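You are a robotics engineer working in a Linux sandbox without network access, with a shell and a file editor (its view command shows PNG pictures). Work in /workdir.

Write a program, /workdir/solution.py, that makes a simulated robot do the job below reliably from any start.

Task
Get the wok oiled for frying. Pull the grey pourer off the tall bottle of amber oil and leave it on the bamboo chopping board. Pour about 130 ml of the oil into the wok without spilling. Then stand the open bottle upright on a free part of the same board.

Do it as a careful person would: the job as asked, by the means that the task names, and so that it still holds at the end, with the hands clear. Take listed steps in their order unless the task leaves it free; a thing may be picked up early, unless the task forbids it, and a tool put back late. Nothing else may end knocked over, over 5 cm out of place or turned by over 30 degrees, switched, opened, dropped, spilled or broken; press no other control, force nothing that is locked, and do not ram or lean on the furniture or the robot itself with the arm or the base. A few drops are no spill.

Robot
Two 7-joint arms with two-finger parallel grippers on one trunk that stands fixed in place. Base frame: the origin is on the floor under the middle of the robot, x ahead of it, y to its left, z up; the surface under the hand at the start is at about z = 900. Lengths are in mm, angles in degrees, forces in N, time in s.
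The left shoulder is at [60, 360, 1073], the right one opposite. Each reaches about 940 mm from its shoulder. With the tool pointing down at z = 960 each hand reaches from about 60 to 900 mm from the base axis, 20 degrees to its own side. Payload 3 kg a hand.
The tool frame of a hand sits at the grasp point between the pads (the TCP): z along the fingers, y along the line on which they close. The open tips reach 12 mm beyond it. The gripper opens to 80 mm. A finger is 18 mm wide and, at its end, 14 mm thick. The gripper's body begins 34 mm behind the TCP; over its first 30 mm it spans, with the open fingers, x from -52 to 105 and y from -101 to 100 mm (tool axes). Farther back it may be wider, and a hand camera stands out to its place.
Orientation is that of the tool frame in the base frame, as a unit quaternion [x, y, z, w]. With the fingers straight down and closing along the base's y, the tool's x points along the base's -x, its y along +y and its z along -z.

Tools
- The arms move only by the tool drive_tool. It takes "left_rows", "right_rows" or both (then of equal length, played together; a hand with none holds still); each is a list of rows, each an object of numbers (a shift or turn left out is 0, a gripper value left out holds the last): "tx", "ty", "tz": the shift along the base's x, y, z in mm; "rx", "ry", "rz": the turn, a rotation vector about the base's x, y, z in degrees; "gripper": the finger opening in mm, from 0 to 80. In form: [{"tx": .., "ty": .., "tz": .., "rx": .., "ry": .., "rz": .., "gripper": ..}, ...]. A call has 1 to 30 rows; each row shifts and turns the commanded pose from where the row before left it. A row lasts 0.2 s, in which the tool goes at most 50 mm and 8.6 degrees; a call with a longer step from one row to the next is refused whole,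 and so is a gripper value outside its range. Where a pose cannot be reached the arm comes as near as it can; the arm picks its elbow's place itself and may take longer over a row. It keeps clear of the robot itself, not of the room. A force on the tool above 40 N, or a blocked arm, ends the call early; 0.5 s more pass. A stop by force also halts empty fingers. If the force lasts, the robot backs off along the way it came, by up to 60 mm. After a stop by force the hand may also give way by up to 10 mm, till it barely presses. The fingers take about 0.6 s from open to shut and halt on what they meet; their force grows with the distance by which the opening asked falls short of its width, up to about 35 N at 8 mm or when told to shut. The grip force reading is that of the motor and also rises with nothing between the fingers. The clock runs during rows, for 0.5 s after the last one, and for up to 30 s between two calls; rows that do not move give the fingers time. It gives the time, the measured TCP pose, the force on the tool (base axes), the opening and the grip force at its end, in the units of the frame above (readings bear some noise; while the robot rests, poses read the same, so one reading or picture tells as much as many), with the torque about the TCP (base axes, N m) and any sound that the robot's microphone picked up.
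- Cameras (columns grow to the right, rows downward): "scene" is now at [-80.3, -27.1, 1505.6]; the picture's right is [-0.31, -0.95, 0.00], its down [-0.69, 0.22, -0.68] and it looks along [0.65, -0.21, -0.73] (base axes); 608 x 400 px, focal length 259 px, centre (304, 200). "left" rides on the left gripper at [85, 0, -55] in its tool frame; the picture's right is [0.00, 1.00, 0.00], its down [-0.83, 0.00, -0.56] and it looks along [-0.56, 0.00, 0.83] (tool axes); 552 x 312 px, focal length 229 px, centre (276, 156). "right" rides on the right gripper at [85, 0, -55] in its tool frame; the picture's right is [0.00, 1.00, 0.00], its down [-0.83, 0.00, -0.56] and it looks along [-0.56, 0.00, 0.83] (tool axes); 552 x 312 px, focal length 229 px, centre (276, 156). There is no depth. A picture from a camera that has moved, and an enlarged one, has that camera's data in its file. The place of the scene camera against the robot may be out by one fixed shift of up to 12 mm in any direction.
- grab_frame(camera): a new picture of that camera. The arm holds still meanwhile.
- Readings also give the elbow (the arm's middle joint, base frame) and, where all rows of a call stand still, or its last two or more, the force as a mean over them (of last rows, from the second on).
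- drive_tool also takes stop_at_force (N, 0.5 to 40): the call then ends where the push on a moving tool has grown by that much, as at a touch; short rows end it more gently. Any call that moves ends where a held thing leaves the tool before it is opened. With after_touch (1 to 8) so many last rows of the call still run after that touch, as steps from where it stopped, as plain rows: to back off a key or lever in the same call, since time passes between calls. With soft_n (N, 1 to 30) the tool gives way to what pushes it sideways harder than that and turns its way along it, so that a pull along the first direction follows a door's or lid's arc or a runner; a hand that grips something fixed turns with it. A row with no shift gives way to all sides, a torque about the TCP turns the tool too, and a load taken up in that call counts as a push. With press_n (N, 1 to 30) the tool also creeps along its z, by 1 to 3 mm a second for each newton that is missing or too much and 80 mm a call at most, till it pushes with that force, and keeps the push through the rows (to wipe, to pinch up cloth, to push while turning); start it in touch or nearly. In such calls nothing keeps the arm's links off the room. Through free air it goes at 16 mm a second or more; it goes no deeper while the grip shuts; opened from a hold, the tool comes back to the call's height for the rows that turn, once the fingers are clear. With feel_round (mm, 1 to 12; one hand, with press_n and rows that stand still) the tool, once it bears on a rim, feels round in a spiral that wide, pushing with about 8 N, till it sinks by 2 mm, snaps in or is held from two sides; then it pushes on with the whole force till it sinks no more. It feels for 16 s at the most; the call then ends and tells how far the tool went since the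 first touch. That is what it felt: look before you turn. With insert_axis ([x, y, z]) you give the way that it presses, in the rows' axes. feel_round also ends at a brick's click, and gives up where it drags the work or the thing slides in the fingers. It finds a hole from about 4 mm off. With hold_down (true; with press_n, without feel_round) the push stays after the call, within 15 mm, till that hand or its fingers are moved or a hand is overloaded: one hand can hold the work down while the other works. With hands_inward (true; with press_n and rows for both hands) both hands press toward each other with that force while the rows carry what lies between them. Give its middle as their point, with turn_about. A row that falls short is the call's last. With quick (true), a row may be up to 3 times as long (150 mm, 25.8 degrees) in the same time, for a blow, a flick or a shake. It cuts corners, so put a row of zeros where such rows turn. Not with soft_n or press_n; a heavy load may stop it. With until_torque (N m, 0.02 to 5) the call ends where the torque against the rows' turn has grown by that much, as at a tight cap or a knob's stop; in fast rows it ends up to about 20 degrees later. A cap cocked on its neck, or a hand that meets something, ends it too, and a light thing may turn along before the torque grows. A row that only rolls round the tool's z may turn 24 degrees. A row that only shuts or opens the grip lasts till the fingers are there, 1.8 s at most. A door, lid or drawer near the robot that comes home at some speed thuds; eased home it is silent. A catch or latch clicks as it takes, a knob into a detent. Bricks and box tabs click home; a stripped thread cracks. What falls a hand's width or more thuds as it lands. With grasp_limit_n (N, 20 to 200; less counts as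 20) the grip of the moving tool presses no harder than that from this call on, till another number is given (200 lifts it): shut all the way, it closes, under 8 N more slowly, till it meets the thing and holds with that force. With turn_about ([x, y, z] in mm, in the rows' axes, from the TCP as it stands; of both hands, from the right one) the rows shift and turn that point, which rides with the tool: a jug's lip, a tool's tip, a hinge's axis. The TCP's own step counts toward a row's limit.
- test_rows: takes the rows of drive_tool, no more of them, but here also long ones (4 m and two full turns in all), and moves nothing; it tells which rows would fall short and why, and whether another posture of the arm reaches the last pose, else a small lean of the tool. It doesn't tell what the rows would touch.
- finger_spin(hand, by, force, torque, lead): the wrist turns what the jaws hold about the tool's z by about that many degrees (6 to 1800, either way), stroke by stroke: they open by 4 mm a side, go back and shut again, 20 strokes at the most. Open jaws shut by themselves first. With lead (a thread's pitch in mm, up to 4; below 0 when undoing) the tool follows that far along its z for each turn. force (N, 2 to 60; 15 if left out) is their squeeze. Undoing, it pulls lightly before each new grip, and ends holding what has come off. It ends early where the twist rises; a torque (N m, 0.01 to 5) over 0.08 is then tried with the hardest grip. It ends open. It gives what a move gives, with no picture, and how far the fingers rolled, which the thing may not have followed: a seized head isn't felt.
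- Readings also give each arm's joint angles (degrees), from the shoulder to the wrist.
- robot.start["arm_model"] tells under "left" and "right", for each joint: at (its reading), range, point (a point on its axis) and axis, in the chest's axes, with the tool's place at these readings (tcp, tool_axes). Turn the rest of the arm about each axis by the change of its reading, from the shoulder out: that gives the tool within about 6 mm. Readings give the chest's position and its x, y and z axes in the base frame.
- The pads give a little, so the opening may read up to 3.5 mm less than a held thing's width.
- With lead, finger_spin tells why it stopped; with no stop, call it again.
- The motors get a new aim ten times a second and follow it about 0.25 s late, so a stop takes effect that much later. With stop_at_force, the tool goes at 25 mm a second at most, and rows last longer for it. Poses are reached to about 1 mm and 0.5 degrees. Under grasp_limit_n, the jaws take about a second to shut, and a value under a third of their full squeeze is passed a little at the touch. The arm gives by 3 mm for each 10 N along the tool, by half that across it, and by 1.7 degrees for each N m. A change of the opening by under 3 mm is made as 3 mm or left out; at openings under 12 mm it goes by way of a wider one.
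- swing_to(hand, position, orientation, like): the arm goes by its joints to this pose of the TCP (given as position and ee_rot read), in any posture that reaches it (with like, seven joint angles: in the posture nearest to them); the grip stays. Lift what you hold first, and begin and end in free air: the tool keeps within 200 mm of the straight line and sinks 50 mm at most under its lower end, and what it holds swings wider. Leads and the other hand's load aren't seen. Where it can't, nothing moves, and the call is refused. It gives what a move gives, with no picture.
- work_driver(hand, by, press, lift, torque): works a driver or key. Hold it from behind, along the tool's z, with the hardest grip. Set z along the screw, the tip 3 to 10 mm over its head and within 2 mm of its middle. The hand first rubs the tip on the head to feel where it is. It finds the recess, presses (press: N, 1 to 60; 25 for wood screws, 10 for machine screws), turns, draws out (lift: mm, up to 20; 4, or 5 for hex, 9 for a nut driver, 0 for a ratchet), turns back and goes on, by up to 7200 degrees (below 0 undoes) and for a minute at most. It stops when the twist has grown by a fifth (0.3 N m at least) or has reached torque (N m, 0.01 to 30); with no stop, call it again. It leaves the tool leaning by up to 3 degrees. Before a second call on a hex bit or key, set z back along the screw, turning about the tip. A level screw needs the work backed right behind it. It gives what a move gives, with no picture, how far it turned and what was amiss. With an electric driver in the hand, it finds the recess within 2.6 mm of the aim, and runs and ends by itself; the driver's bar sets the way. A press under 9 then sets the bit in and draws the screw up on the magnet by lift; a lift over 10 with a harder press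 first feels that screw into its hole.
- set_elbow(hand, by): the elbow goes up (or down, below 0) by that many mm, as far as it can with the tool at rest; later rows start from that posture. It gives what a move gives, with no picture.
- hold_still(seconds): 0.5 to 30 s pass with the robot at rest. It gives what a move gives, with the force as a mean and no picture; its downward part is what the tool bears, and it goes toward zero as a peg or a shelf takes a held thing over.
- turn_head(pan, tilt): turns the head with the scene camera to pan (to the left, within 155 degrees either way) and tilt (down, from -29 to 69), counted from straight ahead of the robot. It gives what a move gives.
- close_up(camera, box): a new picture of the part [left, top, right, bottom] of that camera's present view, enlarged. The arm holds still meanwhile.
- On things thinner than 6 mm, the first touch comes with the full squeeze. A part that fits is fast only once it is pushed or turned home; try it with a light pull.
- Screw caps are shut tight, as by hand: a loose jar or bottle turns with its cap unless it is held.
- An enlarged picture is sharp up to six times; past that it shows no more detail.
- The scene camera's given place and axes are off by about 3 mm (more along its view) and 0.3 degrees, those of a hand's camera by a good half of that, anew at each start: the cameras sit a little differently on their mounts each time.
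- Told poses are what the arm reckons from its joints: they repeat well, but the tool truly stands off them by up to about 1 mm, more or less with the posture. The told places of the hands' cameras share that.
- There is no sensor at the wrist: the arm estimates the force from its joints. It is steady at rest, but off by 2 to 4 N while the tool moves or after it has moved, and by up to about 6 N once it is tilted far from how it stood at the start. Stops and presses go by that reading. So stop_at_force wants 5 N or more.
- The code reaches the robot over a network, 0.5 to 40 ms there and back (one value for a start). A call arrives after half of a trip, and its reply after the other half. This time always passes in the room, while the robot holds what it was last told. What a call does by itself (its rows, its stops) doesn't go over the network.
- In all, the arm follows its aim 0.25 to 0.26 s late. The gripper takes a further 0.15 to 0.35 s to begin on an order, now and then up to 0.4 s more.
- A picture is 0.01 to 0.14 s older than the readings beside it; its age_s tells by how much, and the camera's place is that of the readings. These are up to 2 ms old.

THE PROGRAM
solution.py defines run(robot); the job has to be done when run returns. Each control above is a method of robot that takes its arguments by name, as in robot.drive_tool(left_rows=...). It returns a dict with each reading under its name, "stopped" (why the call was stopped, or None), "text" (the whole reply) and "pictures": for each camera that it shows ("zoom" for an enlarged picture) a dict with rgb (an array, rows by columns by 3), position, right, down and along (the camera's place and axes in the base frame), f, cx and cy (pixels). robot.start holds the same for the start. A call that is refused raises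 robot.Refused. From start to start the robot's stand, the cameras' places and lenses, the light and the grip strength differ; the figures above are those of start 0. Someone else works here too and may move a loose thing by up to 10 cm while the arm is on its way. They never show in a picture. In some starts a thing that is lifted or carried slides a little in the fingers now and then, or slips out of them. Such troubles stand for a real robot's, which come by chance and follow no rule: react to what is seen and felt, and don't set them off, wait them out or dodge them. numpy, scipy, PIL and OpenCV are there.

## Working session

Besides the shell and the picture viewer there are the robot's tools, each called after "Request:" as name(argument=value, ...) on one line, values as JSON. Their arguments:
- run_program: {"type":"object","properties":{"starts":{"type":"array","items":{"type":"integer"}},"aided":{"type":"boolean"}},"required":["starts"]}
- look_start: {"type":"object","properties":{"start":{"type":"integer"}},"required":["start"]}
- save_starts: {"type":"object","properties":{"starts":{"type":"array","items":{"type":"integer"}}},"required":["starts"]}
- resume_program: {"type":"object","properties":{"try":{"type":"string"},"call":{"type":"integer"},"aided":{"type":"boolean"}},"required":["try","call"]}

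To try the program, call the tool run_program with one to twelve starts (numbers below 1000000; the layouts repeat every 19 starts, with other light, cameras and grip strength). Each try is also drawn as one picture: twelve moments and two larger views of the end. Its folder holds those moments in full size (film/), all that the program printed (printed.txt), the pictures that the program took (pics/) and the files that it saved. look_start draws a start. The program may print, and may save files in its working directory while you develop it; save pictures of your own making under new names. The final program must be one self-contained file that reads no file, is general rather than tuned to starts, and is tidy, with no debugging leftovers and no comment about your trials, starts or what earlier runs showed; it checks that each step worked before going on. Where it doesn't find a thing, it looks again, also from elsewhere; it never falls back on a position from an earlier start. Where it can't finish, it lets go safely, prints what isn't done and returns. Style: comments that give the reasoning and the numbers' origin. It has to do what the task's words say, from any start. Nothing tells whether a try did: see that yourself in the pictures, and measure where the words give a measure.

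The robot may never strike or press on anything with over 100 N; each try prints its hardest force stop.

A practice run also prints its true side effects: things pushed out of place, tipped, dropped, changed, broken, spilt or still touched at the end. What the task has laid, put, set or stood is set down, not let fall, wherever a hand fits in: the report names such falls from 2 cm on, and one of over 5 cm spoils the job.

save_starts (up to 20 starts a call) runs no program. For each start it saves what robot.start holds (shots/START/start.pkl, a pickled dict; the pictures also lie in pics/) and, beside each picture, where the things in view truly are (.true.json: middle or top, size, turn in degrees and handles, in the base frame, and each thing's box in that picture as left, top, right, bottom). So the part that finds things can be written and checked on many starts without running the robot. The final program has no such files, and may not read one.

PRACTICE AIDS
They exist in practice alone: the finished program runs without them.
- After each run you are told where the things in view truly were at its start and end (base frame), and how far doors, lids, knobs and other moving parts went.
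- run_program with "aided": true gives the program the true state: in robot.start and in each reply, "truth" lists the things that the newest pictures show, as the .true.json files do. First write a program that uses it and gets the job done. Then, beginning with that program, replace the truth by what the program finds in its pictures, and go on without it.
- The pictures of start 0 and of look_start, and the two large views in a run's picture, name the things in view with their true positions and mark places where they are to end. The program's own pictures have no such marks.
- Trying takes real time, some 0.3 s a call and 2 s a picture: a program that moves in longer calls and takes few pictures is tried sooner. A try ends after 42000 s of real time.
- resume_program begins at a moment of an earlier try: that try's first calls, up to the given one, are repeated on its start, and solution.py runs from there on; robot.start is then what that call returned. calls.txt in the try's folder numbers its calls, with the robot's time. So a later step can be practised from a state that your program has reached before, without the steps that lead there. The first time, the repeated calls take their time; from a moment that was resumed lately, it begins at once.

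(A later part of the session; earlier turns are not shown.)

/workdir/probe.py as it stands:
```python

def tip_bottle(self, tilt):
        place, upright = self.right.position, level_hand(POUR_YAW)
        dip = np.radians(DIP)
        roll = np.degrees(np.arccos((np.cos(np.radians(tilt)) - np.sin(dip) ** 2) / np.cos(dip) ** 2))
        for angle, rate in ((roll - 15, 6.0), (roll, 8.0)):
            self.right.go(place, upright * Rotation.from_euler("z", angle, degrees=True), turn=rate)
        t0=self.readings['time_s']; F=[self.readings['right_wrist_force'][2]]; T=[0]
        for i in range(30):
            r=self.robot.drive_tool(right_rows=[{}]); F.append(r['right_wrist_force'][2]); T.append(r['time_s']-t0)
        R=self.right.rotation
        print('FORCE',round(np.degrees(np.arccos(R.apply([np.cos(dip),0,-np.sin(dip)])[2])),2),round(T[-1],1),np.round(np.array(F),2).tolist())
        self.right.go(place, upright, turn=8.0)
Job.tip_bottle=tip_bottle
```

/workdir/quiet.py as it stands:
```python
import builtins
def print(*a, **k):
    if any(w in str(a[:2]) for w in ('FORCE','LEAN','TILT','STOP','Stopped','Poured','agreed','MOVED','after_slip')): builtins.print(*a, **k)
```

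Request:
run_program(starts=[9,10,11,12,13], aided=true)

```text
start 9: the program ran to its end; ended at 148 s after 125 calls; force stops 0; side effects: none; picture: runs/012_start9/film.png
truly, at the start (base frame, mm): oil bottle middle [790.0, 50.0, 1013.0], turned -90.0 degrees; wok middle [440.0, -321.0, 1016.0], turned -148.0 degrees; bamboo chopping board middle [730.0, 360.0, 909.0], turned -90.0 degrees; pourer lid middle [790.0, 45.0, 1156.0], turned to -0.0 degrees (shut 0.0, open 75.0); oil pourer middle [790.0, 50.0, 1140.0], turned -90.0 degrees
truly, at the end (base frame, mm): oil bottle middle [630.0, 201.0, 1031.0], turned -88.0 degrees; wok middle [440.0, -321.0, 1016.0], turned -148.0 degrees; bamboo chopping board middle [730.0, 360.0, 909.0], turned -90.0 degrees; dip dish middle [610.0, 75.0, 920.0], turned -90.0 degrees; dial middle [610.0, -15.0, 948.0], turned to 0.0 degrees (shut 0.0, open 355.0); carrot stick middle [658.0, 323.0, 929.0], turned 20.0 degrees; carrot stick middle [670.0, 313.0, 920.0], turned 2.0 degrees; carrot stick middle [674.0, 324.0, 925.0], turned -4.0 degrees; carrot stick middle [672.0, 319.0, 920.0], turned -2.0 degrees; carrot stick middle [680.0, 334.0, 932.0], turned 26.0 degrees; carrot stick middle [662.0, 337.0, 924.0], turned -5.0 degrees; carrot stick middle [674.0, 330.0, 925.0], turned -6.0 degrees; kitchen timer middle [610.0, -15.0, 917.0], turned -90.0 degrees; carrot stick middle [677.0, 342.0, 931.0], turned 22.0 degrees; carrot stick middle [696.0, 303.0, 920.0], turned 23.0 degrees; carrot stick middle [673.0, 342.0, 926.0], turned -10.0 degrees
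truly, parts that move: pourer lid turns from 0 (shut) to 75 (open) degrees: -0 at the start, -0 to -0 on the way, -0 at the end; dial turns from 0 (shut) to 355 (open) degrees: 0 at the start, 0 to 0 on the way, 0 at the end
44 agreed_level [..] -> None best 72.5 0.148 rival 60.25 0.018
45 agreed_level [..] -> 72.5 best 72.75 0.147 rival 117.5 0.067
FORCE 96.35 21.1 [-3.7, -3.5, -3.4, -3.3, -3.1, -3.0, -3.0, -3.0, -2.8, -2.8, -2.7, -2.8, -2.7, -2.7, -2.8, -2.7, -2.8, -2.5, -2.8, -2.6, -2.7, -2.7, -2.6, -2.6, -2.6, -2.7, -2.6, -2.7, -2.7, -2.7, -2.5]
126 agreed_level [..] -> None best 22.0 0.086 rival 107.0 0.012
126 agreed_level [..] -> 21.8 best 21.25 0.100 rival 117.25 0.072
Poured about 139 ml.

start 10: the program ran to its end; ended at 158 s after 123 calls; force stops 0; side effects: none; picture: runs/012_start10/film.png
truly, at the start (base frame, mm): oil bottle middle [840.0, 50.0, 1013.0], turned -90.0 degrees; wok middle [490.0, -321.0, 1016.0], turned -148.0 degrees; bamboo chopping board middle [780.0, 360.0, 909.0], turned -90.0 degrees; dial middle [660.0, -15.0, 948.0], turned to 0.0 degrees (shut 0.0, open 355.0); oil pourer middle [840.0, 50.0, 1140.0], turned -90.0 degrees; kitchen timer middle [660.0, -15.0, 917.0], turned -90.0 degrees; bottle cap middle [880.0, -35.0, 1053.0], turned -100.0 degrees; wooden spatula middle [775.0, -105.0, 906.0], turned 1.0 degrees
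truly, at the end (base frame, mm): oil bottle middle [686.0, 200.0, 1031.0], turned -88.0 degrees; wok middle [490.0, -321.0, 1016.0], turned -148.0 degrees; bamboo chopping board middle [780.0, 360.0, 909.0], turned -90.0 degrees; dip dish middle [660.0, 75.0, 920.0], turned -90.0 degrees; dial middle [660.0, -15.0, 948.0], turned to 0.0 degrees (shut 0.0, open 355.0); carrot stick middle [708.0, 323.0, 929.0], turned 20.0 degrees; carrot stick middle [720.0, 313.0, 920.0], turned 2.0 degrees; carrot stick middle [724.0, 324.0, 925.0], turned -4.0 degrees; carrot stick middle [731.0, 334.0, 932.0], turned 26.0 degrees; carrot stick middle [722.0, 319.0, 920.0], turned -2.0 degrees; carrot stick middle [712.0, 337.0, 924.0], turned -5.0 degrees; carrot stick middle [724.0, 330.0, 925.0], turned -6.0 degrees; kitchen timer middle [660.0, -15.0, 917.0], turned -90.0 degrees; carrot stick middle [727.0, 342.0, 931.0], turned 22.0 degrees; carrot stick middle [746.0, 303.0, 920.0], turned 23.0 degrees; carrot stick middle [723.0, 342.0, 926.0], turned -10.0 degrees
truly, parts that move: dial turns from 0 (shut) to 355 (open) degrees: 0 at the start, 0 to 0 on the way, 0 at the end; pourer lid turns from 0 (shut) to 75 (open) degrees: -0 at the start, -0 to -0 on the way, -0 at the end
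48 agreed_level [..] -> None best 69.75 0.152 rival 57.75 0.012
49 agreed_level [..] -> 69.2 best 69.5 0.128 rival 117.5 0.036
FORCE 97.21 21.6 [-2.5, -2.1, -1.9, -1.8, -1.6, -1.6, -1.5, -1.6, -1.5, -1.4, -1.5, -1.4, -1.5, -1.4, -1.4, -1.4, -1.4, -1.4, -1.4, -1.4, -1.4, -1.4, -1.3, -1.3, -1.3, -1.4, -1.4, -1.4, -1.5, -1.4, -1.3]
135 agreed_level [..] -> None best 19.0 0.054 rival 81.75 0.012
136 agreed_level [..] -> 19.2 best 19.5 0.107 rival 117.5 0.063
Poured about 137 ml.

start 11: the program ran to its end; ended at 149 s after 123 calls; force stops 0; side effects: none; picture: runs/012_start11/film.png
truly, at the start (base frame, mm): oil bottle middle [790.0, 0.0, 1013.0], turned -90.0 degrees; wok middle [440.0, -371.0, 1016.0], turned -148.0 degrees; bamboo chopping board middle [730.0, 310.0, 909.0], turned -90.0 degrees; pourer lid middle [790.0, -5.0, 1156.0], turned to -0.0 degrees (shut 0.0, open 75.0)
truly, at the end (base frame, mm): oil bottle middle [633.0, 149.0, 1031.0], turned -88.0 degrees; wok middle [440.0, -371.0, 1016.0], turned -148.0 degrees; bamboo chopping board middle [730.0, 310.0, 909.0], turned -90.0 degrees; dip dish middle [610.0, 25.0, 920.0], turned -90.0 degrees; dial middle [610.0, -65.0, 948.0], turned to 0.0 degrees (shut 0.0, open 355.0); carrot stick middle [658.0, 273.0, 929.0], turned 20.0 degrees; carrot stick middle [670.0, 263.0, 920.0], turned 2.0 degrees; carrot stick middle [674.0, 274.0, 925.0], turned -4.0 degrees; carrot stick middle [681.0, 284.0, 932.0], turned 26.0 degrees; carrot stick middle [672.0, 269.0, 920.0], turned -2.0 degrees; kitchen timer middle [610.0, -65.0, 917.0], turned -90.0 degrees; carrot stick middle [662.0, 287.0, 924.0], turned -5.0 degrees; carrot stick middle [674.0, 280.0, 925.0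], turned -6.0 degrees; carrot stick middle [677.0, 292.0, 931.0], turned 22.0 degrees; carrot stick middle [696.0, 253.0, 920.0], turned 23.0 degrees; carrot stick middle [673.0, 292.0, 926.0], turned -10.0 degrees
truly, parts that move: pourer lid turns from 0 (shut) to 75 (open) degrees: -0 at the start, -0 to -0 on the way, -0 at the end; dial turns from 0 (shut) to 355 (open) degrees: 0 at the start, 0 to 0 on the way, 0 at the end
45 agreed_level [..] -> None best 79.25 0.137 rival 64.75 0.016
46 agreed_level [..] -> 79.8 best 80.25 0.178 rival 117.75 0.046
FORCE 94.61 21.7 [-4.0, -4.3, -3.9, -3.8, -3.9, -3.7, -3.7, -3.8, -3.7, -3.6, -3.6, -3.6, -3.4, -3.7, -3.4, -3.5, -3.5, -3.4, -3.4, -3.3, -3.5, -3.2, -3.4, -3.5, -3.3, -3.4, -3.4, -3.4, -3.4, -3.5, -3.3]
127 agreed_level [..] -> None best 30.5 0.152 rival 86.0 0.015
128 agreed_level [..] -> 30.8 best 30.75 0.134 rival 117.5 0.056
Poured about 134 ml.

start 12: the program ran to its end; ended at 169 s after 138 calls; force stops 0; side effects: none; picture: runs/012_start12/film.png
truly, at the start (base frame, mm): oil bottle middle [790.0, 50.0, 1013.0], turned -90.0 degrees; wok middle [440.0, -321.0, 1016.0], turned -148.0 degrees; bamboo chopping board middle [730.0, 360.0, 909.0], turned -90.0 degrees; pourer lid middle [790.0, 45.0, 1156.0], turned to -0.0 degrees (shut 0.0, open 75.0); oil pourer middle [790.0, 50.0, 1140.0], turned -90.0 degrees; carrot stick middle [658.0, 323.0, 929.0], turned 20.0 degrees; carrot stick middle [680.0, 334.0, 932.0], turned 26.0 degrees; carrot stick middle [677.0, 342.0, 931.0], turned 22.0 degrees; carrot stick middle [674.0, 324.0, 925.0], turned -4.0 degrees; carrot stick middle [662.0, 337.0, 924.0], turned -5.0 degrees; carrot stick middle [670.0, 313.0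, 920.0], turned 2.0 degrees; carrot stick middle [674.0, 330.0, 925.0], turned -6.0 degrees; dial middle [610.0, -15.0, 948.0], turned to 0.0 degrees (shut 0.0, open 355.0); carrot stick middle [672.0, 319.0, 920.0], turned -2.0 degrees; carrot stick middle [673.0, 342.0, 926.0], turned -10.0 degrees; carrot stick middle [672.0, 348.0, 925.0], turned -11.0 degrees
truly, at the end (base frame, mm): oil bottle middle [636.0, 197.0, 1031.0], turned -88.0 degrees; wok middle [440.0, -321.0, 1016.0], turned -148.0 degrees; bamboo chopping board middle [730.0, 360.0, 909.0], turned -90.0 degrees; dip dish middle [610.0, 75.0, 920.0], turned -90.0 degrees; dial middle [610.0, -15.0, 948.0], turned to 0.0 degrees (shut 0.0, open 355.0); carrot stick middle [658.0, 323.0, 929.0], turned 20.0 degrees; carrot stick middle [670.0, 313.0, 920.0], turned 2.0 degrees; kitchen timer middle [610.0, -15.0, 917.0], turned -90.0 degrees; carrot stick middle [674.0, 324.0, 925.0], turned -4.0 degrees; carrot stick middle [672.0, 319.0, 920.0], turned -2.0 degrees; carrot stick middle [680.0, 334.0, 932.0], turned 26.0 degrees; carrot stick middle [662.0, 337.0, 924.0], turned -5.0 degrees; carrot stick middle [674.0, 330.0, 925.0], turned -6.0 degrees; carrot stick middle [677.0, 342.0, 931.0], turned 22.0 degrees; carrot stick middle [696.0, 303.0, 920.0], turned 23.0 degrees; carrot stick middle [673.0, 342.0, 926.0], turned -10.0 degrees
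truly, parts that move: pourer lid turns from 0 (shut) to 75 (open) degrees: -0 at the start, -0 to -0 on the way, -0 at the end; dial turns from 0 (shut) to 355 (open) degrees: 0 at the start, 0 to 0 on the way, 0 at the end
  STOP 18.4 stopped in row 4 (left hand): the held thing left the tool; the commanded pose is now the measured one
22 after_slip  left -55.0 -> None 
58 agreed_level [..] -> None best 70.5 0.137 rival 99.0 0.034
59 agreed_level [..] -> 70.2 best 70.0 0.130 rival 117.75 0.046
FORCE 97.23 21.4 [-3.8, -3.8, -3.6, -3.5, -3.3, -3.3, -3.2, -3.2, -3.2, -3.2, -3.1, -3.2, -3.1, -3.1, -3.1, -3.1, -3.1, -3.1, -3.0, -2.9, -3.0, -3.0, -3.0, -3.1, -3.1, -3.0, -3.0, -3.0, -2.9, -3.0, -3.1]
145 agreed_level [..] -> None best 21.0 0.040 rival 78.5 0.018
146 agreed_level [..] -> None best 18.75 0.078 rival 117.5 0.053
148 agreed_level [..] -> 19.2 best 19.25 0.075 rival 117.5 0.023
Poured about 139 ml.

start 13: the program ran to its end; ended at 156 s after 123 calls; force stops 0; side effects: none; picture: runs/012_start13/film.png
truly, at the start (base frame, mm): oil bottle middle [840.0, 50.0, 1013.0], turned -90.0 degrees; wok middle [490.0, -321.0, 1016.0], turned -148.0 degrees; bamboo chopping board middle [780.0, 360.0, 909.0], turned -90.0 degrees; pourer lid middle [840.0, 45.0, 1156.0], turned to -0.0 degrees (shut 0.0, open 75.0); oil pourer middle [840.0, 50.0, 1140.0], turned -90.0 degrees; dial middle [660.0, -15.0, 948.0], turned to 0.0 degrees (shut 0.0, open 355.0)
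truly, at the end (base frame, mm): oil bottle middle [680.0, 208.0, 1031.0], turned -89.0 degrees; wok middle [490.0, -321.0, 1016.0], turned -148.0 degrees; bamboo chopping board middle [780.0, 360.0, 909.0], turned -90.0 degrees; dip dish middle [660.0, 75.0, 920.0], turned -90.0 degrees; dial middle [660.0, -15.0, 948.0], turned to 0.0 degrees (shut 0.0, open 355.0); carrot stick middle [708.0, 323.0, 929.0], turned 20.0 degrees; carrot stick middle [720.0, 313.0, 920.0], turned 2.0 degrees; carrot stick middle [724.0, 324.0, 925.0], turned -4.0 degrees; carrot stick middle [731.0, 334.0, 932.0], turned 26.0 degrees; carrot stick middle [712.0, 337.0, 924.0], turned -5.0 degrees; carrot stick middle [722.0, 319.0, 920.0], turned -2.0 degrees; carrot stick middle [724.0, 330.0, 925.0], turned -6.0 degrees; carrot stick middle [727.0, 342.0, 931.0], turned 22.0 degrees; carrot stick middle [746.0, 303.0, 920.0], turned 23.0 degrees; carrot stick middle [723.0, 342.0, 926.0], turned -10.0 degrees; carrot stick middle [722.0, 348.0, 925.0], turned -11.0 degrees
truly, parts that move: pourer lid turns from 0 (shut) to 75 (open) degrees: -0 at the start, -0 to -0 on the way, -0 at the end; dial turns from 0 (shut) to 355 (open) degrees: 0 at the start, 0 to 0 on the way, 0 at the end
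46 agreed_level [..] -> None best 66.75 0.185 rival 57.5 0.017
48 agreed_level [..] -> 66.2 best 66.5 0.151 rival 117.75 0.046
FORCE 98.8 22.2 [-4.1, -2.7, -2.4, -2.3, -2.2, -2.1, -2.0, -2.0, -2.0, -1.9, -2.0, -1.9, -1.9, -1.9, -1.9, -1.9, -1.9, -1.9, -1.9, -1.9, -1.9, -1.9, -1.9, -1.9, -1.9, -1.8, -1.9, -1.9, -1.9, -1.9, -1.9]
131 agreed_level [..] -> None best 16.25 0.155 rival 21.5 0.029
132 agreed_level [..] -> 16.0 best 15.75 0.165 rival 117.5 0.038
Poured about 137 ml.
```

```bash
cd /workdir && wc -l p1_see.py p2_move.py p3_job.py dev.py quiet.py probe.py mk.sh && cat p1_see.py
```

```text
  421 p1_see.py
  121 p2_move.py
  357 p3_job.py
   59 dev.py
    3 quiet.py
   14 probe.py
    4 mk.sh
  979 total
"""Oil the wok: pourer off and onto the board, 130 ml into the wok, bottle onto the board.

The left hand fetches the bottle (the right forearm would graze the wok on that
way) and stands it on the free counter. There the right hand takes it while the
left pulls the pourer off. The right hand pours by rolling its wrist. The amount
is read from the oil level before and after, since the arm's force estimate
jumps by about the weight of 130 ml with every move.

Lengths are in mm, angles in degrees, places in the base frame.
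"""
import cv2
import numpy as np
from scipy import ndimage, optimize
from scipy.spatial.transform import Rotation

UP = np.array([0.0, 0.0, 1.0])
COUNTER_Z = 900.0       # as the task gives it; the fine heights are seen or felt
WANTED_ML = 130.0

# Shapes, measured in close-ups. The bottle's heights count from its foot.
BODY_R = 32.0
SHOULDER_H = 122.0      # the straight wall ends here
RING_R, RING_TOP = 15.55, 184.0     # red ring round the neck, 4 mm high
SLEEVE_R = 14.75                    # black sleeve above the ring, 21 mm high
MOUTH_H = 226.0
BORE = ((3.0, 29.5), (122.0, 29.5), (172.0, 11.0), (226.0, 10.5))  # height, inner radius
POUR_S = 20.0           # the thick oil has all but stopped after this long at one tilt
FLOW_HEAD = 4.3
POURER_R = 14.0         # its grey disc, 6 mm thick, lies 1 mm over the mouth
BOARD_THICK = 18.0
WOK_R, WOK_RIM_H = 160.0, 137.0                     # rim's height over the counter


def unit(v):
    return np.asarray(v, float) / np.linalg.norm(v)


def heading(yaw):
    return np.array([np.cos(np.radians(yaw)), np.sin(np.radians(yaw)), 0.0])


def ramp(x, zero, one):
    """Soft threshold: 0 at `zero`, 1 at `one`."""
    return np.clip((x - zero) / (one - zero), 0.0, 1.0)


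# ---------------------------------------------------------------- pictures

class View:
    """A picture with its camera. Colours are scaled so that the counter is white (1, 1, 1)."""

    def __init__(self, picture, white=None):
        self.position, self.right, self.down, self.along = (
            np.array(picture[k], float) for k in ("position", "right", "down", "along"))
        self.f = picture["f"]
        self.centre = np.array([picture["cx"], picture["cy"]], float)
        rgb = np.asarray(picture["rgb"], np.float32) + 1.0
        self.size = np.array(rgb.shape[1::-1])
        self.white = self.pale_colour(rgb) if white is None else white
        self.rgb = rgb / self.white

    @staticmethod
    def pale_colour(rgb):
        """Counter, tiles and robot are all near white: they give brightness and colour cast."""
        px = rgb[::3, ::3].reshape(-1, 3)
        pale = px[(px.min(1) > 0.7 * px.max(1)) & (px.max(1) < 250) & (px.max(1) > 70)]
        if len(pale) < 100:
            return np.full(3, 170.0, np.float32)
        return np.median(pale[pale.sum(1) >= np.percentile(pale.sum(1), 40)], axis=0)

    def depth(self, points):
        return (np.asarray(points) - self.position) @ self.along

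    def project(self, points):
        d = np.asarray(points, float) - self.position
        z = np.maximum(d @ self.along, 1e-3)[..., None]
        return self.centre + self.f * np.stack([d @ self.right, d @ self.down], -1) / z

    def ray(self, pixel):
        u, v = (np.asarray(pixel) - self.centre) / self.f
        return self.along + u * self.right + v * self.down

    def inside(self, pixels, margin=1.0):
        return np.all((pixels > margin) & (pixels < self.size - margin), axis=-1)

    def at(self, pixels):
        """Colours at pixel places (pixel centres lie at .5); black outside the picture."""
        where = [pixels[..., 1] - 0.5, pixels[..., 0] - 0.5]
        return np.stack([ndimage.map_coordinates(self.rgb[..., c], where, order=1)
                         for c in range(3)], -1)

    def colours(self, points):
        """Colours at points of the room, and which of those points the picture covers."""
        pixels = self.project(points)
        return self.at(pixels), self.inside(pixels)

    def facing(self, place):
        """Level unit vectors at an upright axis: toward the camera, and sideways."""
        toward = (self.position - place) * [1.0, 1.0, 0.0]
        toward /= np.linalg.norm(toward, axis=-1, keepdims=True)
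        return toward, np.cross(UP, toward)


def grid(xs, ys, z, cell):
    """Points of a level plane, indexed [x, y]."""
    x, y = np.meshgrid(np.arange(*xs, cell), np.arange(*ys, cell), indexing="ij")
    return np.stack([x, y, np.full(x.shape, z)], -1).astype(float)


def disc(radius):
    n = int(np.ceil(radius))
    return (np.hypot(*np.mgrid[-n:n + 1, -n:n + 1]) <= radius).astype(np.uint8)


def hues(rgb):
    """Red over green, blue over green, and brightness."""
    green = np.maximum(rgb[..., 1], 0.02)
    return rgb[..., 0] / green, rgb[..., 2] / green, rgb.mean(-1)


# ---------------------------------------------------------------- the bottle

def bottle_likeness(view, feet):
    """0..1 for each foot place: is there an amber shoulder under a black sleeve?

    The wall below the shoulder mirrors the counter from steep views, so it counts little.
    """
    toward, side = view.facing(feet)

    def share(test, spots):
        points = np.stack([feet + h * UP + r * (np.cos(a) * toward + np.sin(a) * side)
                           for h, r, a in spots], -2)
        rgb, seen = view.colours(points)
        return (test(*hues(rgb)) * seen).sum(-1) / np.maximum(seen.sum(-1), len(spots) / 3)

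    def amber(red, blue, light):    # glass: red/green about 2; carrots are brighter, wood paler
        return ramp(red, 1.45, 1.7) * ramp(light, 0.62, 0.52) * ramp(blue, 1.05, 0.9)

    def black(red, blue, light):
        return ramp(light, 0.5, 0.33) * ramp(red, 1.9, 1.5)

    fan = (-0.9, -0.45, 0.0, 0.45, 0.9)
    rings = ((126, 30), (138, 26), (150, 22), (162, 18), (172, 15))
    shoulder = share(amber, [(h, r, a) for h, r in rings for a in fan])
    beside = share(amber, [(h, r + 9, a) for h, r in rings for a in (-1.57, 1.57)])
    wall = share(amber, [(h, BODY_R, a) for h in (40, 70, 100) for a in fan])
    sleeve = share(black, [(h, SLEEVE_R, a) for h in (190, 195, 200) for a in fan[1:4]])
    return (0.8 * shoulder + 0.2 * wall) * (0.3 + 0.7 * sleeve) * (1.0 - 0.7 * beside)


def find_bottle(view, surface_z, near=None, within=160.0):
    """Rough place of the standing bottle's foot, or None."""
    if near is None:
        feet = grid((330, 1080), (-500, 700), surface_z, 6.0)
    else:
        feet = grid(near[0] + np.array([-within, within]), near[1] + np.array([-within, within]),
                    surface_z, 4.0)
    feet = feet.reshape(-1, 3)
    score = bottle_likeness(view, feet)
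    if score.max() < 0.42:
        return None
    top = feet[np.argmax(score)]
    return feet[(score > 0.9 * score.max()) & (np.linalg.norm(feet - top, axis=1) < 40)].mean(0)


def neck_outline(view, ring, axis):
    """Points on the neck's edges for a ring whose top has its middle at `ring`.

    Returns the points, a point a step outward of each, and the colour weights
    under which the picture gets brighter over that step.
    """
    to_camera = view.position - ring
    level = to_camera - (to_camera @ axis) * axis
    toward = unit(level)
    side = np.cross(axis, toward)
    grey, red, not_red = [0.33, 0.33, 0.33], [1.0, 0.0, 0.0], [-0.5, 1.0, 0.0]
    rows = []
    for sign in (-1, 1):
        for radius, heights, weights in ((SLEEVE_R, np.linspace(3, 18, 8), grey),
                                         (RING_R, (-2.8, -2.0, -1.2), not_red)):
            c = min(radius / np.linalg.norm(level), 0.95)   # where the sight line grazes
            out = c * toward + sign * np.sqrt(1 - c * c) * side
            rows += [(ring + h * axis + radius * out, out, weights) for h in heights]
    for a in np.linspace(-0.85, 0.85, 13):
        out = np.cos(a) * toward + np.sin(a) * side
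        rows.append((ring + SLEEVE_R * out, -axis, red))
    points, steps, weights = (np.array(column, float) for column in zip(*rows))
    return points, points + steps, weights


def ring_blobs(view):
    """First guesses of the ring's middle, one for each bright red patch, from its known width."""
    red, blue, _ = hues(cv2.GaussianBlur(view.rgb, (0, 0), 1.0))
    excess = view.rgb[..., 0] - 2.0 * view.rgb[..., 1]
    guesses = []
    for least in (0.1, 0.2):    # bright amber can pass the lower threshold, a shaded ring fail the upper
        count, labels, stats, _ = cv2.connectedComponentsWithStats(
            ((cv2.GaussianBlur(excess, (0, 0), 1.0) > least) & (red > 2.3)).astype(np.uint8))
        for k in sorted(range(1, count), key=lambda k: -stats[k, cv2.CC_STAT_AREA])[:4]:
            rows, cols = np.nonzero(labels == k)
            left, right = cols.min(), cols.max()
            if right - left >= 10:
                ends = [unit(view.ray((c + 0.5, rows[cols == c].mean() + 0.5))) for c in (left, right)]
                half = np.linalg.norm(ends[0] - ends[1]) / 2
                guesses.append(view.position + unit(ends[0] + ends[1]) * (RING_R - 0.3) / half)
    return guesses


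def fit_ring(view, guess, axis):
    """Pull the neck's outline onto the picture's edges. Returns the ring and the share that fits."""
    ring, share = np.array(guess, float), 0.0
    for search in (4.0, 2.5, 1.5):      # mm to each side of the outline
        if view.depth(ring) < 20 or np.linalg.norm(np.cross(view.position - ring, axis)) < 22:
            return ring, 0.0
        scale = view.f / view.depth(ring)
        points, outward, weights = neck_outline(view, ring, axis)
        pixels = view.project(points)
        normals = view.project(outward) - pixels
        normals /= np.linalg.norm(normals, axis=1, keepdims=True)
        offsets = np.arange(-search * scale - 2, search * scale + 2, 0.25)
        lines = pixels[:, None] + offsets[None, :, None] * normals[:, None]
        profile = np.einsum("nkc,nc->nk", view.at(lines), weights)
        slope = ndimage.gaussian_filter1d(profile, 5.0, axis=1, order=1, mode="nearest")
        use = view.inside(lines).all(1) & (slope.max(1) > 0.004)
        if use.sum() < 14:
            return ring, 0.0
        found = pixels + offsets[slope.argmax(1)][:, None] * normals

        def misfit(middle):
            now = view.project(neck_outline(view, middle, axis)[0])
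            return ((now - found) * normals).sum(1)[use] / scale

        ring = optimize.least_squares(misfit, ring, loss="cauchy", f_scale=0.25, max_nfev=15).x
        share = (np.abs(misfit(ring)) < 0.3 + 0.5 / scale).sum() / view.inside(pixels, 6).sum()
    return ring, share


def find_ring(view, expected, within, axis=UP):
    """Middle of the red ring's top, to about a millimetre, or None."""
    best, best_share = None, 0.6
    for guess in [expected] + [g for g in ring_blobs(view) if np.linalg.norm(g - expected) < 3 * within]:
        ring, share = fit_ring(view, guess, axis)
        if share <= best_share or np.linalg.norm(ring - expected) > within:
            continue
        toward = unit(np.cross(np.cross(axis, view.position - ring), axis))
        fan = Rotation.from_rotvec(np.outer(np.linspace(-0.7, 0.7, 9), axis)).apply(toward)
        red = np.median(hues(view.colours(ring - 2 * axis + RING_R * fan)[0])[0])
        sleeve = np.median(hues(view.colours(ring + 3 * axis + SLEEVE_R * fan)[0])[2])
        if red > 2.0 and sleeve < 0.45:
            best, best_share = ring, share
    return best


LEVELS = np.arange(2.0, SHOULDER_H, 0.25)


def near_wall(view, foot, heights, half_angle):
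    """The bottle's near wall unrolled: colours by [height, angle], and which of them are in view."""
    toward, side = view.facing(foot)
    angles = np.arange(-half_angle, half_angle, 0.03)
    wall = (BODY_R - 1) * (np.outer(np.cos(angles), toward) + np.outer(np.sin(angles), side))
    rgb, seen = view.colours(foot + wall[None] + heights[:, None, None] * UP)
    return ndimage.gaussian_filter(rgb, (0, 1, 0)), seen


def foot_by_its_edge(view, foot):
    """Correct the foot's distance by where the counter ends and the glass begins.

    Seen from above, each millimetre of error in that distance is 2 ml in the level.
    """
    heights = np.arange(-8.0, 12.0, 0.25)
    blue = np.log(np.maximum(near_wall(view, foot, heights, 0.4)[0][..., 2], 0.02))
    darkening = np.median(-ndimage.gaussian_filter1d(blue, 3.0, axis=0, order=1), axis=1)
    peaks = (darkening == ndimage.maximum_filter1d(darkening, 9)) & (darkening >= 0.6 * darkening.max())
    excess = heights[np.argmax(peaks)] - 2.0    # the rounded edge of a well placed foot shows 2 mm up
    sight = view.position - foot
    return foot - view.facing(foot)[0] * excess * (np.linalg.norm(sight[:2]) - BODY_R) / sight[2]


def level_profile(view, foot):
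    """For each of LEVELS on the bottle's near wall, how much it looks like the oil's edge.

    Seen from above, the oil's surface is olive brown and the oil under it deep red, so
    red/green steps up at the edge. Reflections run upright, and drop out in the median.
    """
    rgb, seen = near_wall(view, foot_by_its_edge(view, foot), LEVELS, 0.9)
    red = np.log(np.maximum(hues(rgb)[0], 0.1))
    band = 12       # 3 mm
    mean = ndimage.uniform_filter1d(red, band, axis=0)
    step = np.roll(mean, band // 2 + 1, axis=0) - np.roll(mean, -band // 2 - 1, axis=0)
    clear = ndimage.minimum_filter1d(seen, 2 * band + 5, axis=0, mode="constant")
    return ndimage.gaussian_filter1d(np.median(step * clear, axis=1), 2.0)


def agreed_level(profiles):
    """Height of the oil over the bottle's foot, or None where no edge stands out.

    Edges of things behind the glass shift with the viewpoint; the oil's shows in two views alike.
    """
    if len(profiles) < 2:
        return None
    near = ndimage.maximum_filter1d(profiles, 9, axis=1)        # views may differ by 2 mm
    score = ndimage.gaussian_filter1d(np.sort(near, axis=0)[-2], 4.0)
    best = np.argmax(score)
    rival = score[np.abs(LEVELS - LEVELS[best]) > 6].max()
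    return LEVELS[best] if score[best] > max(0.05, 1.5 * rival) else None


# ---------------------------------------------------------------- wok, board and counter

WOK_CELL = 5.0


def rim_plane(counter_z):
    """In this plane the wok's inside fills a disc of the rim's size from any viewpoint."""
    return grid((100, 1100), (-900, 300), counter_z + WOK_RIM_H, WOK_CELL)


def disc_sum(cells, radius):
    return cv2.filter2D(cells.astype(float), -1, disc(radius / WOK_CELL).astype(float),
                        borderType=cv2.BORDER_CONSTANT)


def find_wok(view, counter_z):
    """Middle of the wok's rim from a clear view: a dark disc with the pale hob around it. Or None."""
    points = rim_plane(counter_z)
    rgb, seen = view.colours(points)
    red, _, light = hues(cv2.GaussianBlur(rgb, (0, 0), 1.0))
    dark = ramp(light, 0.75, 0.55) * (red < 1.5) * seen
    inner, outer = WOK_R - 8, WOK_R + 25
    inside = disc_sum(dark, inner)
    score = inside / inner ** 2 - (disc_sum(dark, outer) - inside) / (outer ** 2 - inner ** 2)
    score *= WOK_CELL ** 2 / np.pi
    best = np.unravel_index(np.argmax(score), score.shape)
    return points[best] if score[best] > 0.35 else None


def find_wok_past_bottle(view, near):
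    """Middle of the wok's rim from the hand that holds the bottle, or None.

    This close, the honeycomb inside tells the wok from grates and shadows. Honeycomb cells
    speak for a disc, plain ones against it, and those behind bottle and fingers not at all.
    """
    points = rim_plane(near[2] - WOK_RIM_H)
    pixels = view.project(points)
    across, downward = np.moveaxis((pixels - view.centre) / view.f, -1, 0)
    # The bottle spans 24 degrees to each side; the fingers run from it to the lower corners.
    fingers = (downward > 0.24) & (np.abs(across) - downward < 0.32)
    seen = view.inside(pixels, 5) & (np.abs(across) > 0.47) & ~fingers
    shade = np.log(view.rgb.mean(-1) + 0.05)
    dxx, dyy, dxy = (ndimage.gaussian_filter(shade, 1.3, order=o) for o in ((0, 2), (2, 0), (1, 1)))
    pits = (dxx + dyy) / 2 - np.hypot((dxx - dyy) / 2, dxy) > 0.008     # darker than around in all directions
    grain = ndimage.gaussian_filter(pits.astype(float), 4.0)
    honeycomb = ramp(ndimage.map_coordinates(grain, [pixels[..., 1], pixels[..., 0]], order=1), 0.08, 0.15)
    score = disc_sum((3.0 * honeycomb - 2.0) * seen, WOK_R - 4) * WOK_CELL ** 2 / (np.pi * WOK_R ** 2)
    score[np.linalg.norm(points - near, axis=-1) > 130] = 0
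    if score.max() < 0.04:
        return None
    # A short arc leaves the disc free to slide along it: of the equally good ones, take the nearest.
    fits = points[score > 0.93 * score.max()]
    return fits[np.argmin(np.linalg.norm(fits - near, axis=1))]


class Board:
    """The chopping board seen from above: its corners and how much room each spot has."""
    CELL = 3.0

    def __init__(self, points, wood, corners):
        self.points, self.corners = points, corners
        self.middle = corners.mean(0)
        self.z = points[0, 0, 2]
        self.room = cv2.distanceTransform(wood, cv2.DIST_L2, 5) * self.CELL

    def room_at(self, place):
        index = np.round((place[:2] - self.points[0, 0, :2]) / self.CELL).astype(int)
        return self.room[tuple(np.clip(index, 0, np.array(self.room.shape) - 1))]

    def free_spots(self, least, enough, near, away_from=None):
        """Spots with room, best first: up to `enough` room counts most, then nearness."""
        score = np.minimum(self.room, enough) - 0.1 * np.linalg.norm(self.points[..., :2] - near[:2], axis=-1)
        score[self.room < least] = -np.inf
        if away_from is not None:   # half the gripper's width and the pourer, with a margin
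            score[np.linalg.norm(self.points[..., :2] - away_from[:2], axis=-1) < 150] = -np.inf
        spots = []
        while np.isfinite(score.max()) and len(spots) < 8:
            spots.append(self.points[np.unravel_index(np.argmax(score), score.shape)])
            score[np.linalg.norm(self.points - spots[-1], axis=-1) < 35] = -np.inf
        return spots


def find_board(view, counter_z):
    """The largest patch of bamboo colour in the board's plane, if it has a board's shape."""
    points = grid((300, 1150), (-300, 900), counter_z + BOARD_THICK, Board.CELL)
    rgb, seen = view.colours(points)
    red, blue, light = hues(cv2.GaussianBlur(rgb, (0, 0), 1.0))
    brown = seen & (red > 1.15) & (red < 2.0) & (blue < 0.82) & (light > 0.25)
    count, labels, stats, _ = cv2.connectedComponentsWithStats(
        cv2.morphologyEx(brown.astype(np.uint8), cv2.MORPH_OPEN, disc(4)))
    if count < 2:
        return None
    patch = labels == 1 + np.argmax(stats[1:, cv2.CC_STAT_AREA])
    box = cv2.minAreaRect(points[patch][:, :2].astype(np.float32))
    if min(box[1]) < 250 or patch.sum() * Board.CELL ** 2 < 0.55 * np.prod(box[1]):
        return None
    # Carrots are a quarter redder than the wood under the same light.
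    wood = ndimage.binary_dilation(patch, disc(2)) & brown & (red < 1.17 * np.median(red[patch]))
    return Board(points, wood.astype(np.uint8), cv2.boxPoints(box).astype(float))


def free_counter(view, counter_z, wish):
    """The spot nearest to `wish` with bare counter for 55 mm around, or None."""
    cell = 3.0
    points = grid((wish[0] - 130, wish[0] + 130), (wish[1] - 160, wish[1] + 260), counter_z, cell)
    rgb, seen = view.colours(points)
    red, blue, light = hues(cv2.GaussianBlur(rgb, (0, 0), 1.2))
    # Things have colour, are dark or have sharp rims; sun and shade fade in more gently.
    sharp = ndimage.gaussian_gradient_magnitude(np.log(np.maximum(light, 0.05)), 1.0) > 0.06
    bare = seen & (np.abs(red - 1) < 0.15) & (np.abs(blue - 1) < 0.18) & (light > 0.5) & ~sharp
    room = cv2.distanceTransform(np.pad(bare, 1).astype(np.uint8), cv2.DIST_L2, 5)[1:-1, 1:-1] * cell
    spots = points[room >= 55]
    return spots[np.argmin(np.linalg.norm(spots[:, :2] - wish[:2], axis=1))] if len(spots) else None
```

```bash
cd /workdir && cat p2_move.py
```

```text
# ---------------------------------------------------------------- how far to tilt

def oil_ml(level):
    """Oil in the upright bottle, for levels on its straight wall."""
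    floor, radius = BORE[0]
    return np.pi * radius ** 2 * (level - floor) / 1000


def kept_ml(tilt):
    """Oil that the bottle still holds after POUR_S at this tilt from upright.

    The oil lies under a level plane a little above the highest point of the bore's
    underside: thick oil needs that head to keep flowing at more than a drip.
    """
    heights = np.arange(BORE[0][0], MOUTH_H, 0.5)
    radii = np.interp(heights, *zip(*BORE))
    sin, cos = np.sin(np.radians(tilt)), np.cos(np.radians(tilt))
    underside = heights * cos - radii * sin
    weir = np.maximum.accumulate(underside[::-1])[::-1]     # highest point on the way to the mouth
    chord = np.clip((heights * cos - weir - FLOW_HEAD) / (radii * sin), -1.0, 1.0)
    areas = radii ** 2 * (np.arccos(chord) - chord * np.sqrt(1 - chord ** 2))
    return areas.sum() * 0.5 / 1000


def tilt_to_keep(ml):
    tilts = np.arange(110.0, 60.0, -0.25)
    return np.interp(ml, [kept_ml(t) for t in tilts], tilts)


# ---------------------------------------------------------------- the arms

class Stuck(Exception):
    """A step that can't be finished."""


DIP = 5.0   # a level hand points this far down, which lifts its wrist over the clutter


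def level_hand(yaw):
    """Fingers along `yaw`, closing level, camera on top."""
    flat = Rotation.from_matrix([[0, 0, 1], [0, -1, 0], [1, 0, 0]])
    return Rotation.from_euler("ZY", [yaw, DIP], degrees=True) * flat


def down_hand(yaw, lean=0.0):
    """Fingers down, leaning toward `yaw`, which is also where the camera looks."""
    straight = Rotation.from_matrix(np.diag([-1.0, 1.0, -1.0]))
    return Rotation.from_euler("ZY", [yaw, -lean], degrees=True) * straight


def at_height(place, z):
    return np.array([place[0], place[1], z], float)


class Hand:
    """One arm with its gripper and camera. Both hands share the newest readings."""

    def __init__(self, robot, readings, name):
        self.robot, self.readings, self.name = robot, readings, name

    @property
    def position(self):
        return np.array(self.readings[self.name + "_position"], float)

    @property
    def rotation(self):
        return Rotation.from_quat(self.readings[self.name + "_ee_rot"])

    @property
    def opening(self):
        return self.readings[self.name + "_opening"]

    def drive(self, rows, **options):
        """Play rows; returns why they were stopped, or None."""
        for first in range(0, len(rows), 30):
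            self.readings.update(self.robot.drive_tool(**{self.name + "_rows": rows[first:first + 30]}, **options))
            if self.readings["stopped"]:
                return self.readings["stopped"]
        return None

    def move(self, position, rotation=None, step=35.0, turn=6.0, **options):
        """Straight move in rows of at most `step` mm and `turn` degrees."""
        shift = position - self.position
        spin = np.zeros(3) if rotation is None else (rotation * self.rotation.inv()).as_rotvec(degrees=True)
        count = max(1, int(np.ceil(max(np.linalg.norm(shift) / step, np.linalg.norm(spin) / turn))))
        row = dict(zip(("tx", "ty", "tz", "rx", "ry", "rz"), (np.r_[shift, spin] / count).tolist()))
        return self.drive([row] * count, **options)

    def go(self, position, rotation=None, **options):
        """A move through free air, which has to arrive."""
        stopped = self.move(position, rotation, **options)
        if stopped or np.linalg.norm(self.position - position) > 15:
            raise Stuck(f"the {self.name} hand did not get to {np.round(position)}: {stopped or 'out of reach'}")

    def swing(self, position, rotation, posture):
        self.readings.update(self.robot.swing_to(hand=self.name, position=position.tolist(),
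                                                 orientation=rotation.as_quat().tolist(), like=posture))
        if self.readings["stopped"]:
            raise Stuck(f"the {self.name} arm was stopped: {self.readings['stopped']}")

    def grip(self, opening):
        self.drive([{"gripper": opening}, {}, {}])

    def holds(self, radius):
        """The pads give by up to 3.5 mm; shut on nothing or on the neck they read far less."""
        return 2 * radius - 4.5 < self.opening < 2 * radius + 4

    def touch_down(self, lowest_z):
        """Sink slowly till the load stands. 6 N is the least that clears the force estimate's error."""
        return self.move(at_height(self.position, lowest_z), step=3.0, stop_at_force=6) is not None

    def look(self):
        return View(self.robot.grab_frame(camera=self.name)["pictures"][self.name])

    def zoom(self, view, place, half):
        """Enlarged picture of `half` mm around a place in the hand's present view."""
        pixel, reach = view.project(place), half * view.f / view.depth(place)
        box = np.clip([pixel - reach, pixel + reach], 0, view.size).astype(int).ravel().tolist()
        return View(self.robot.close_up(camera=self.name, box=box)["pictures"]["zoom"], view.white)
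```

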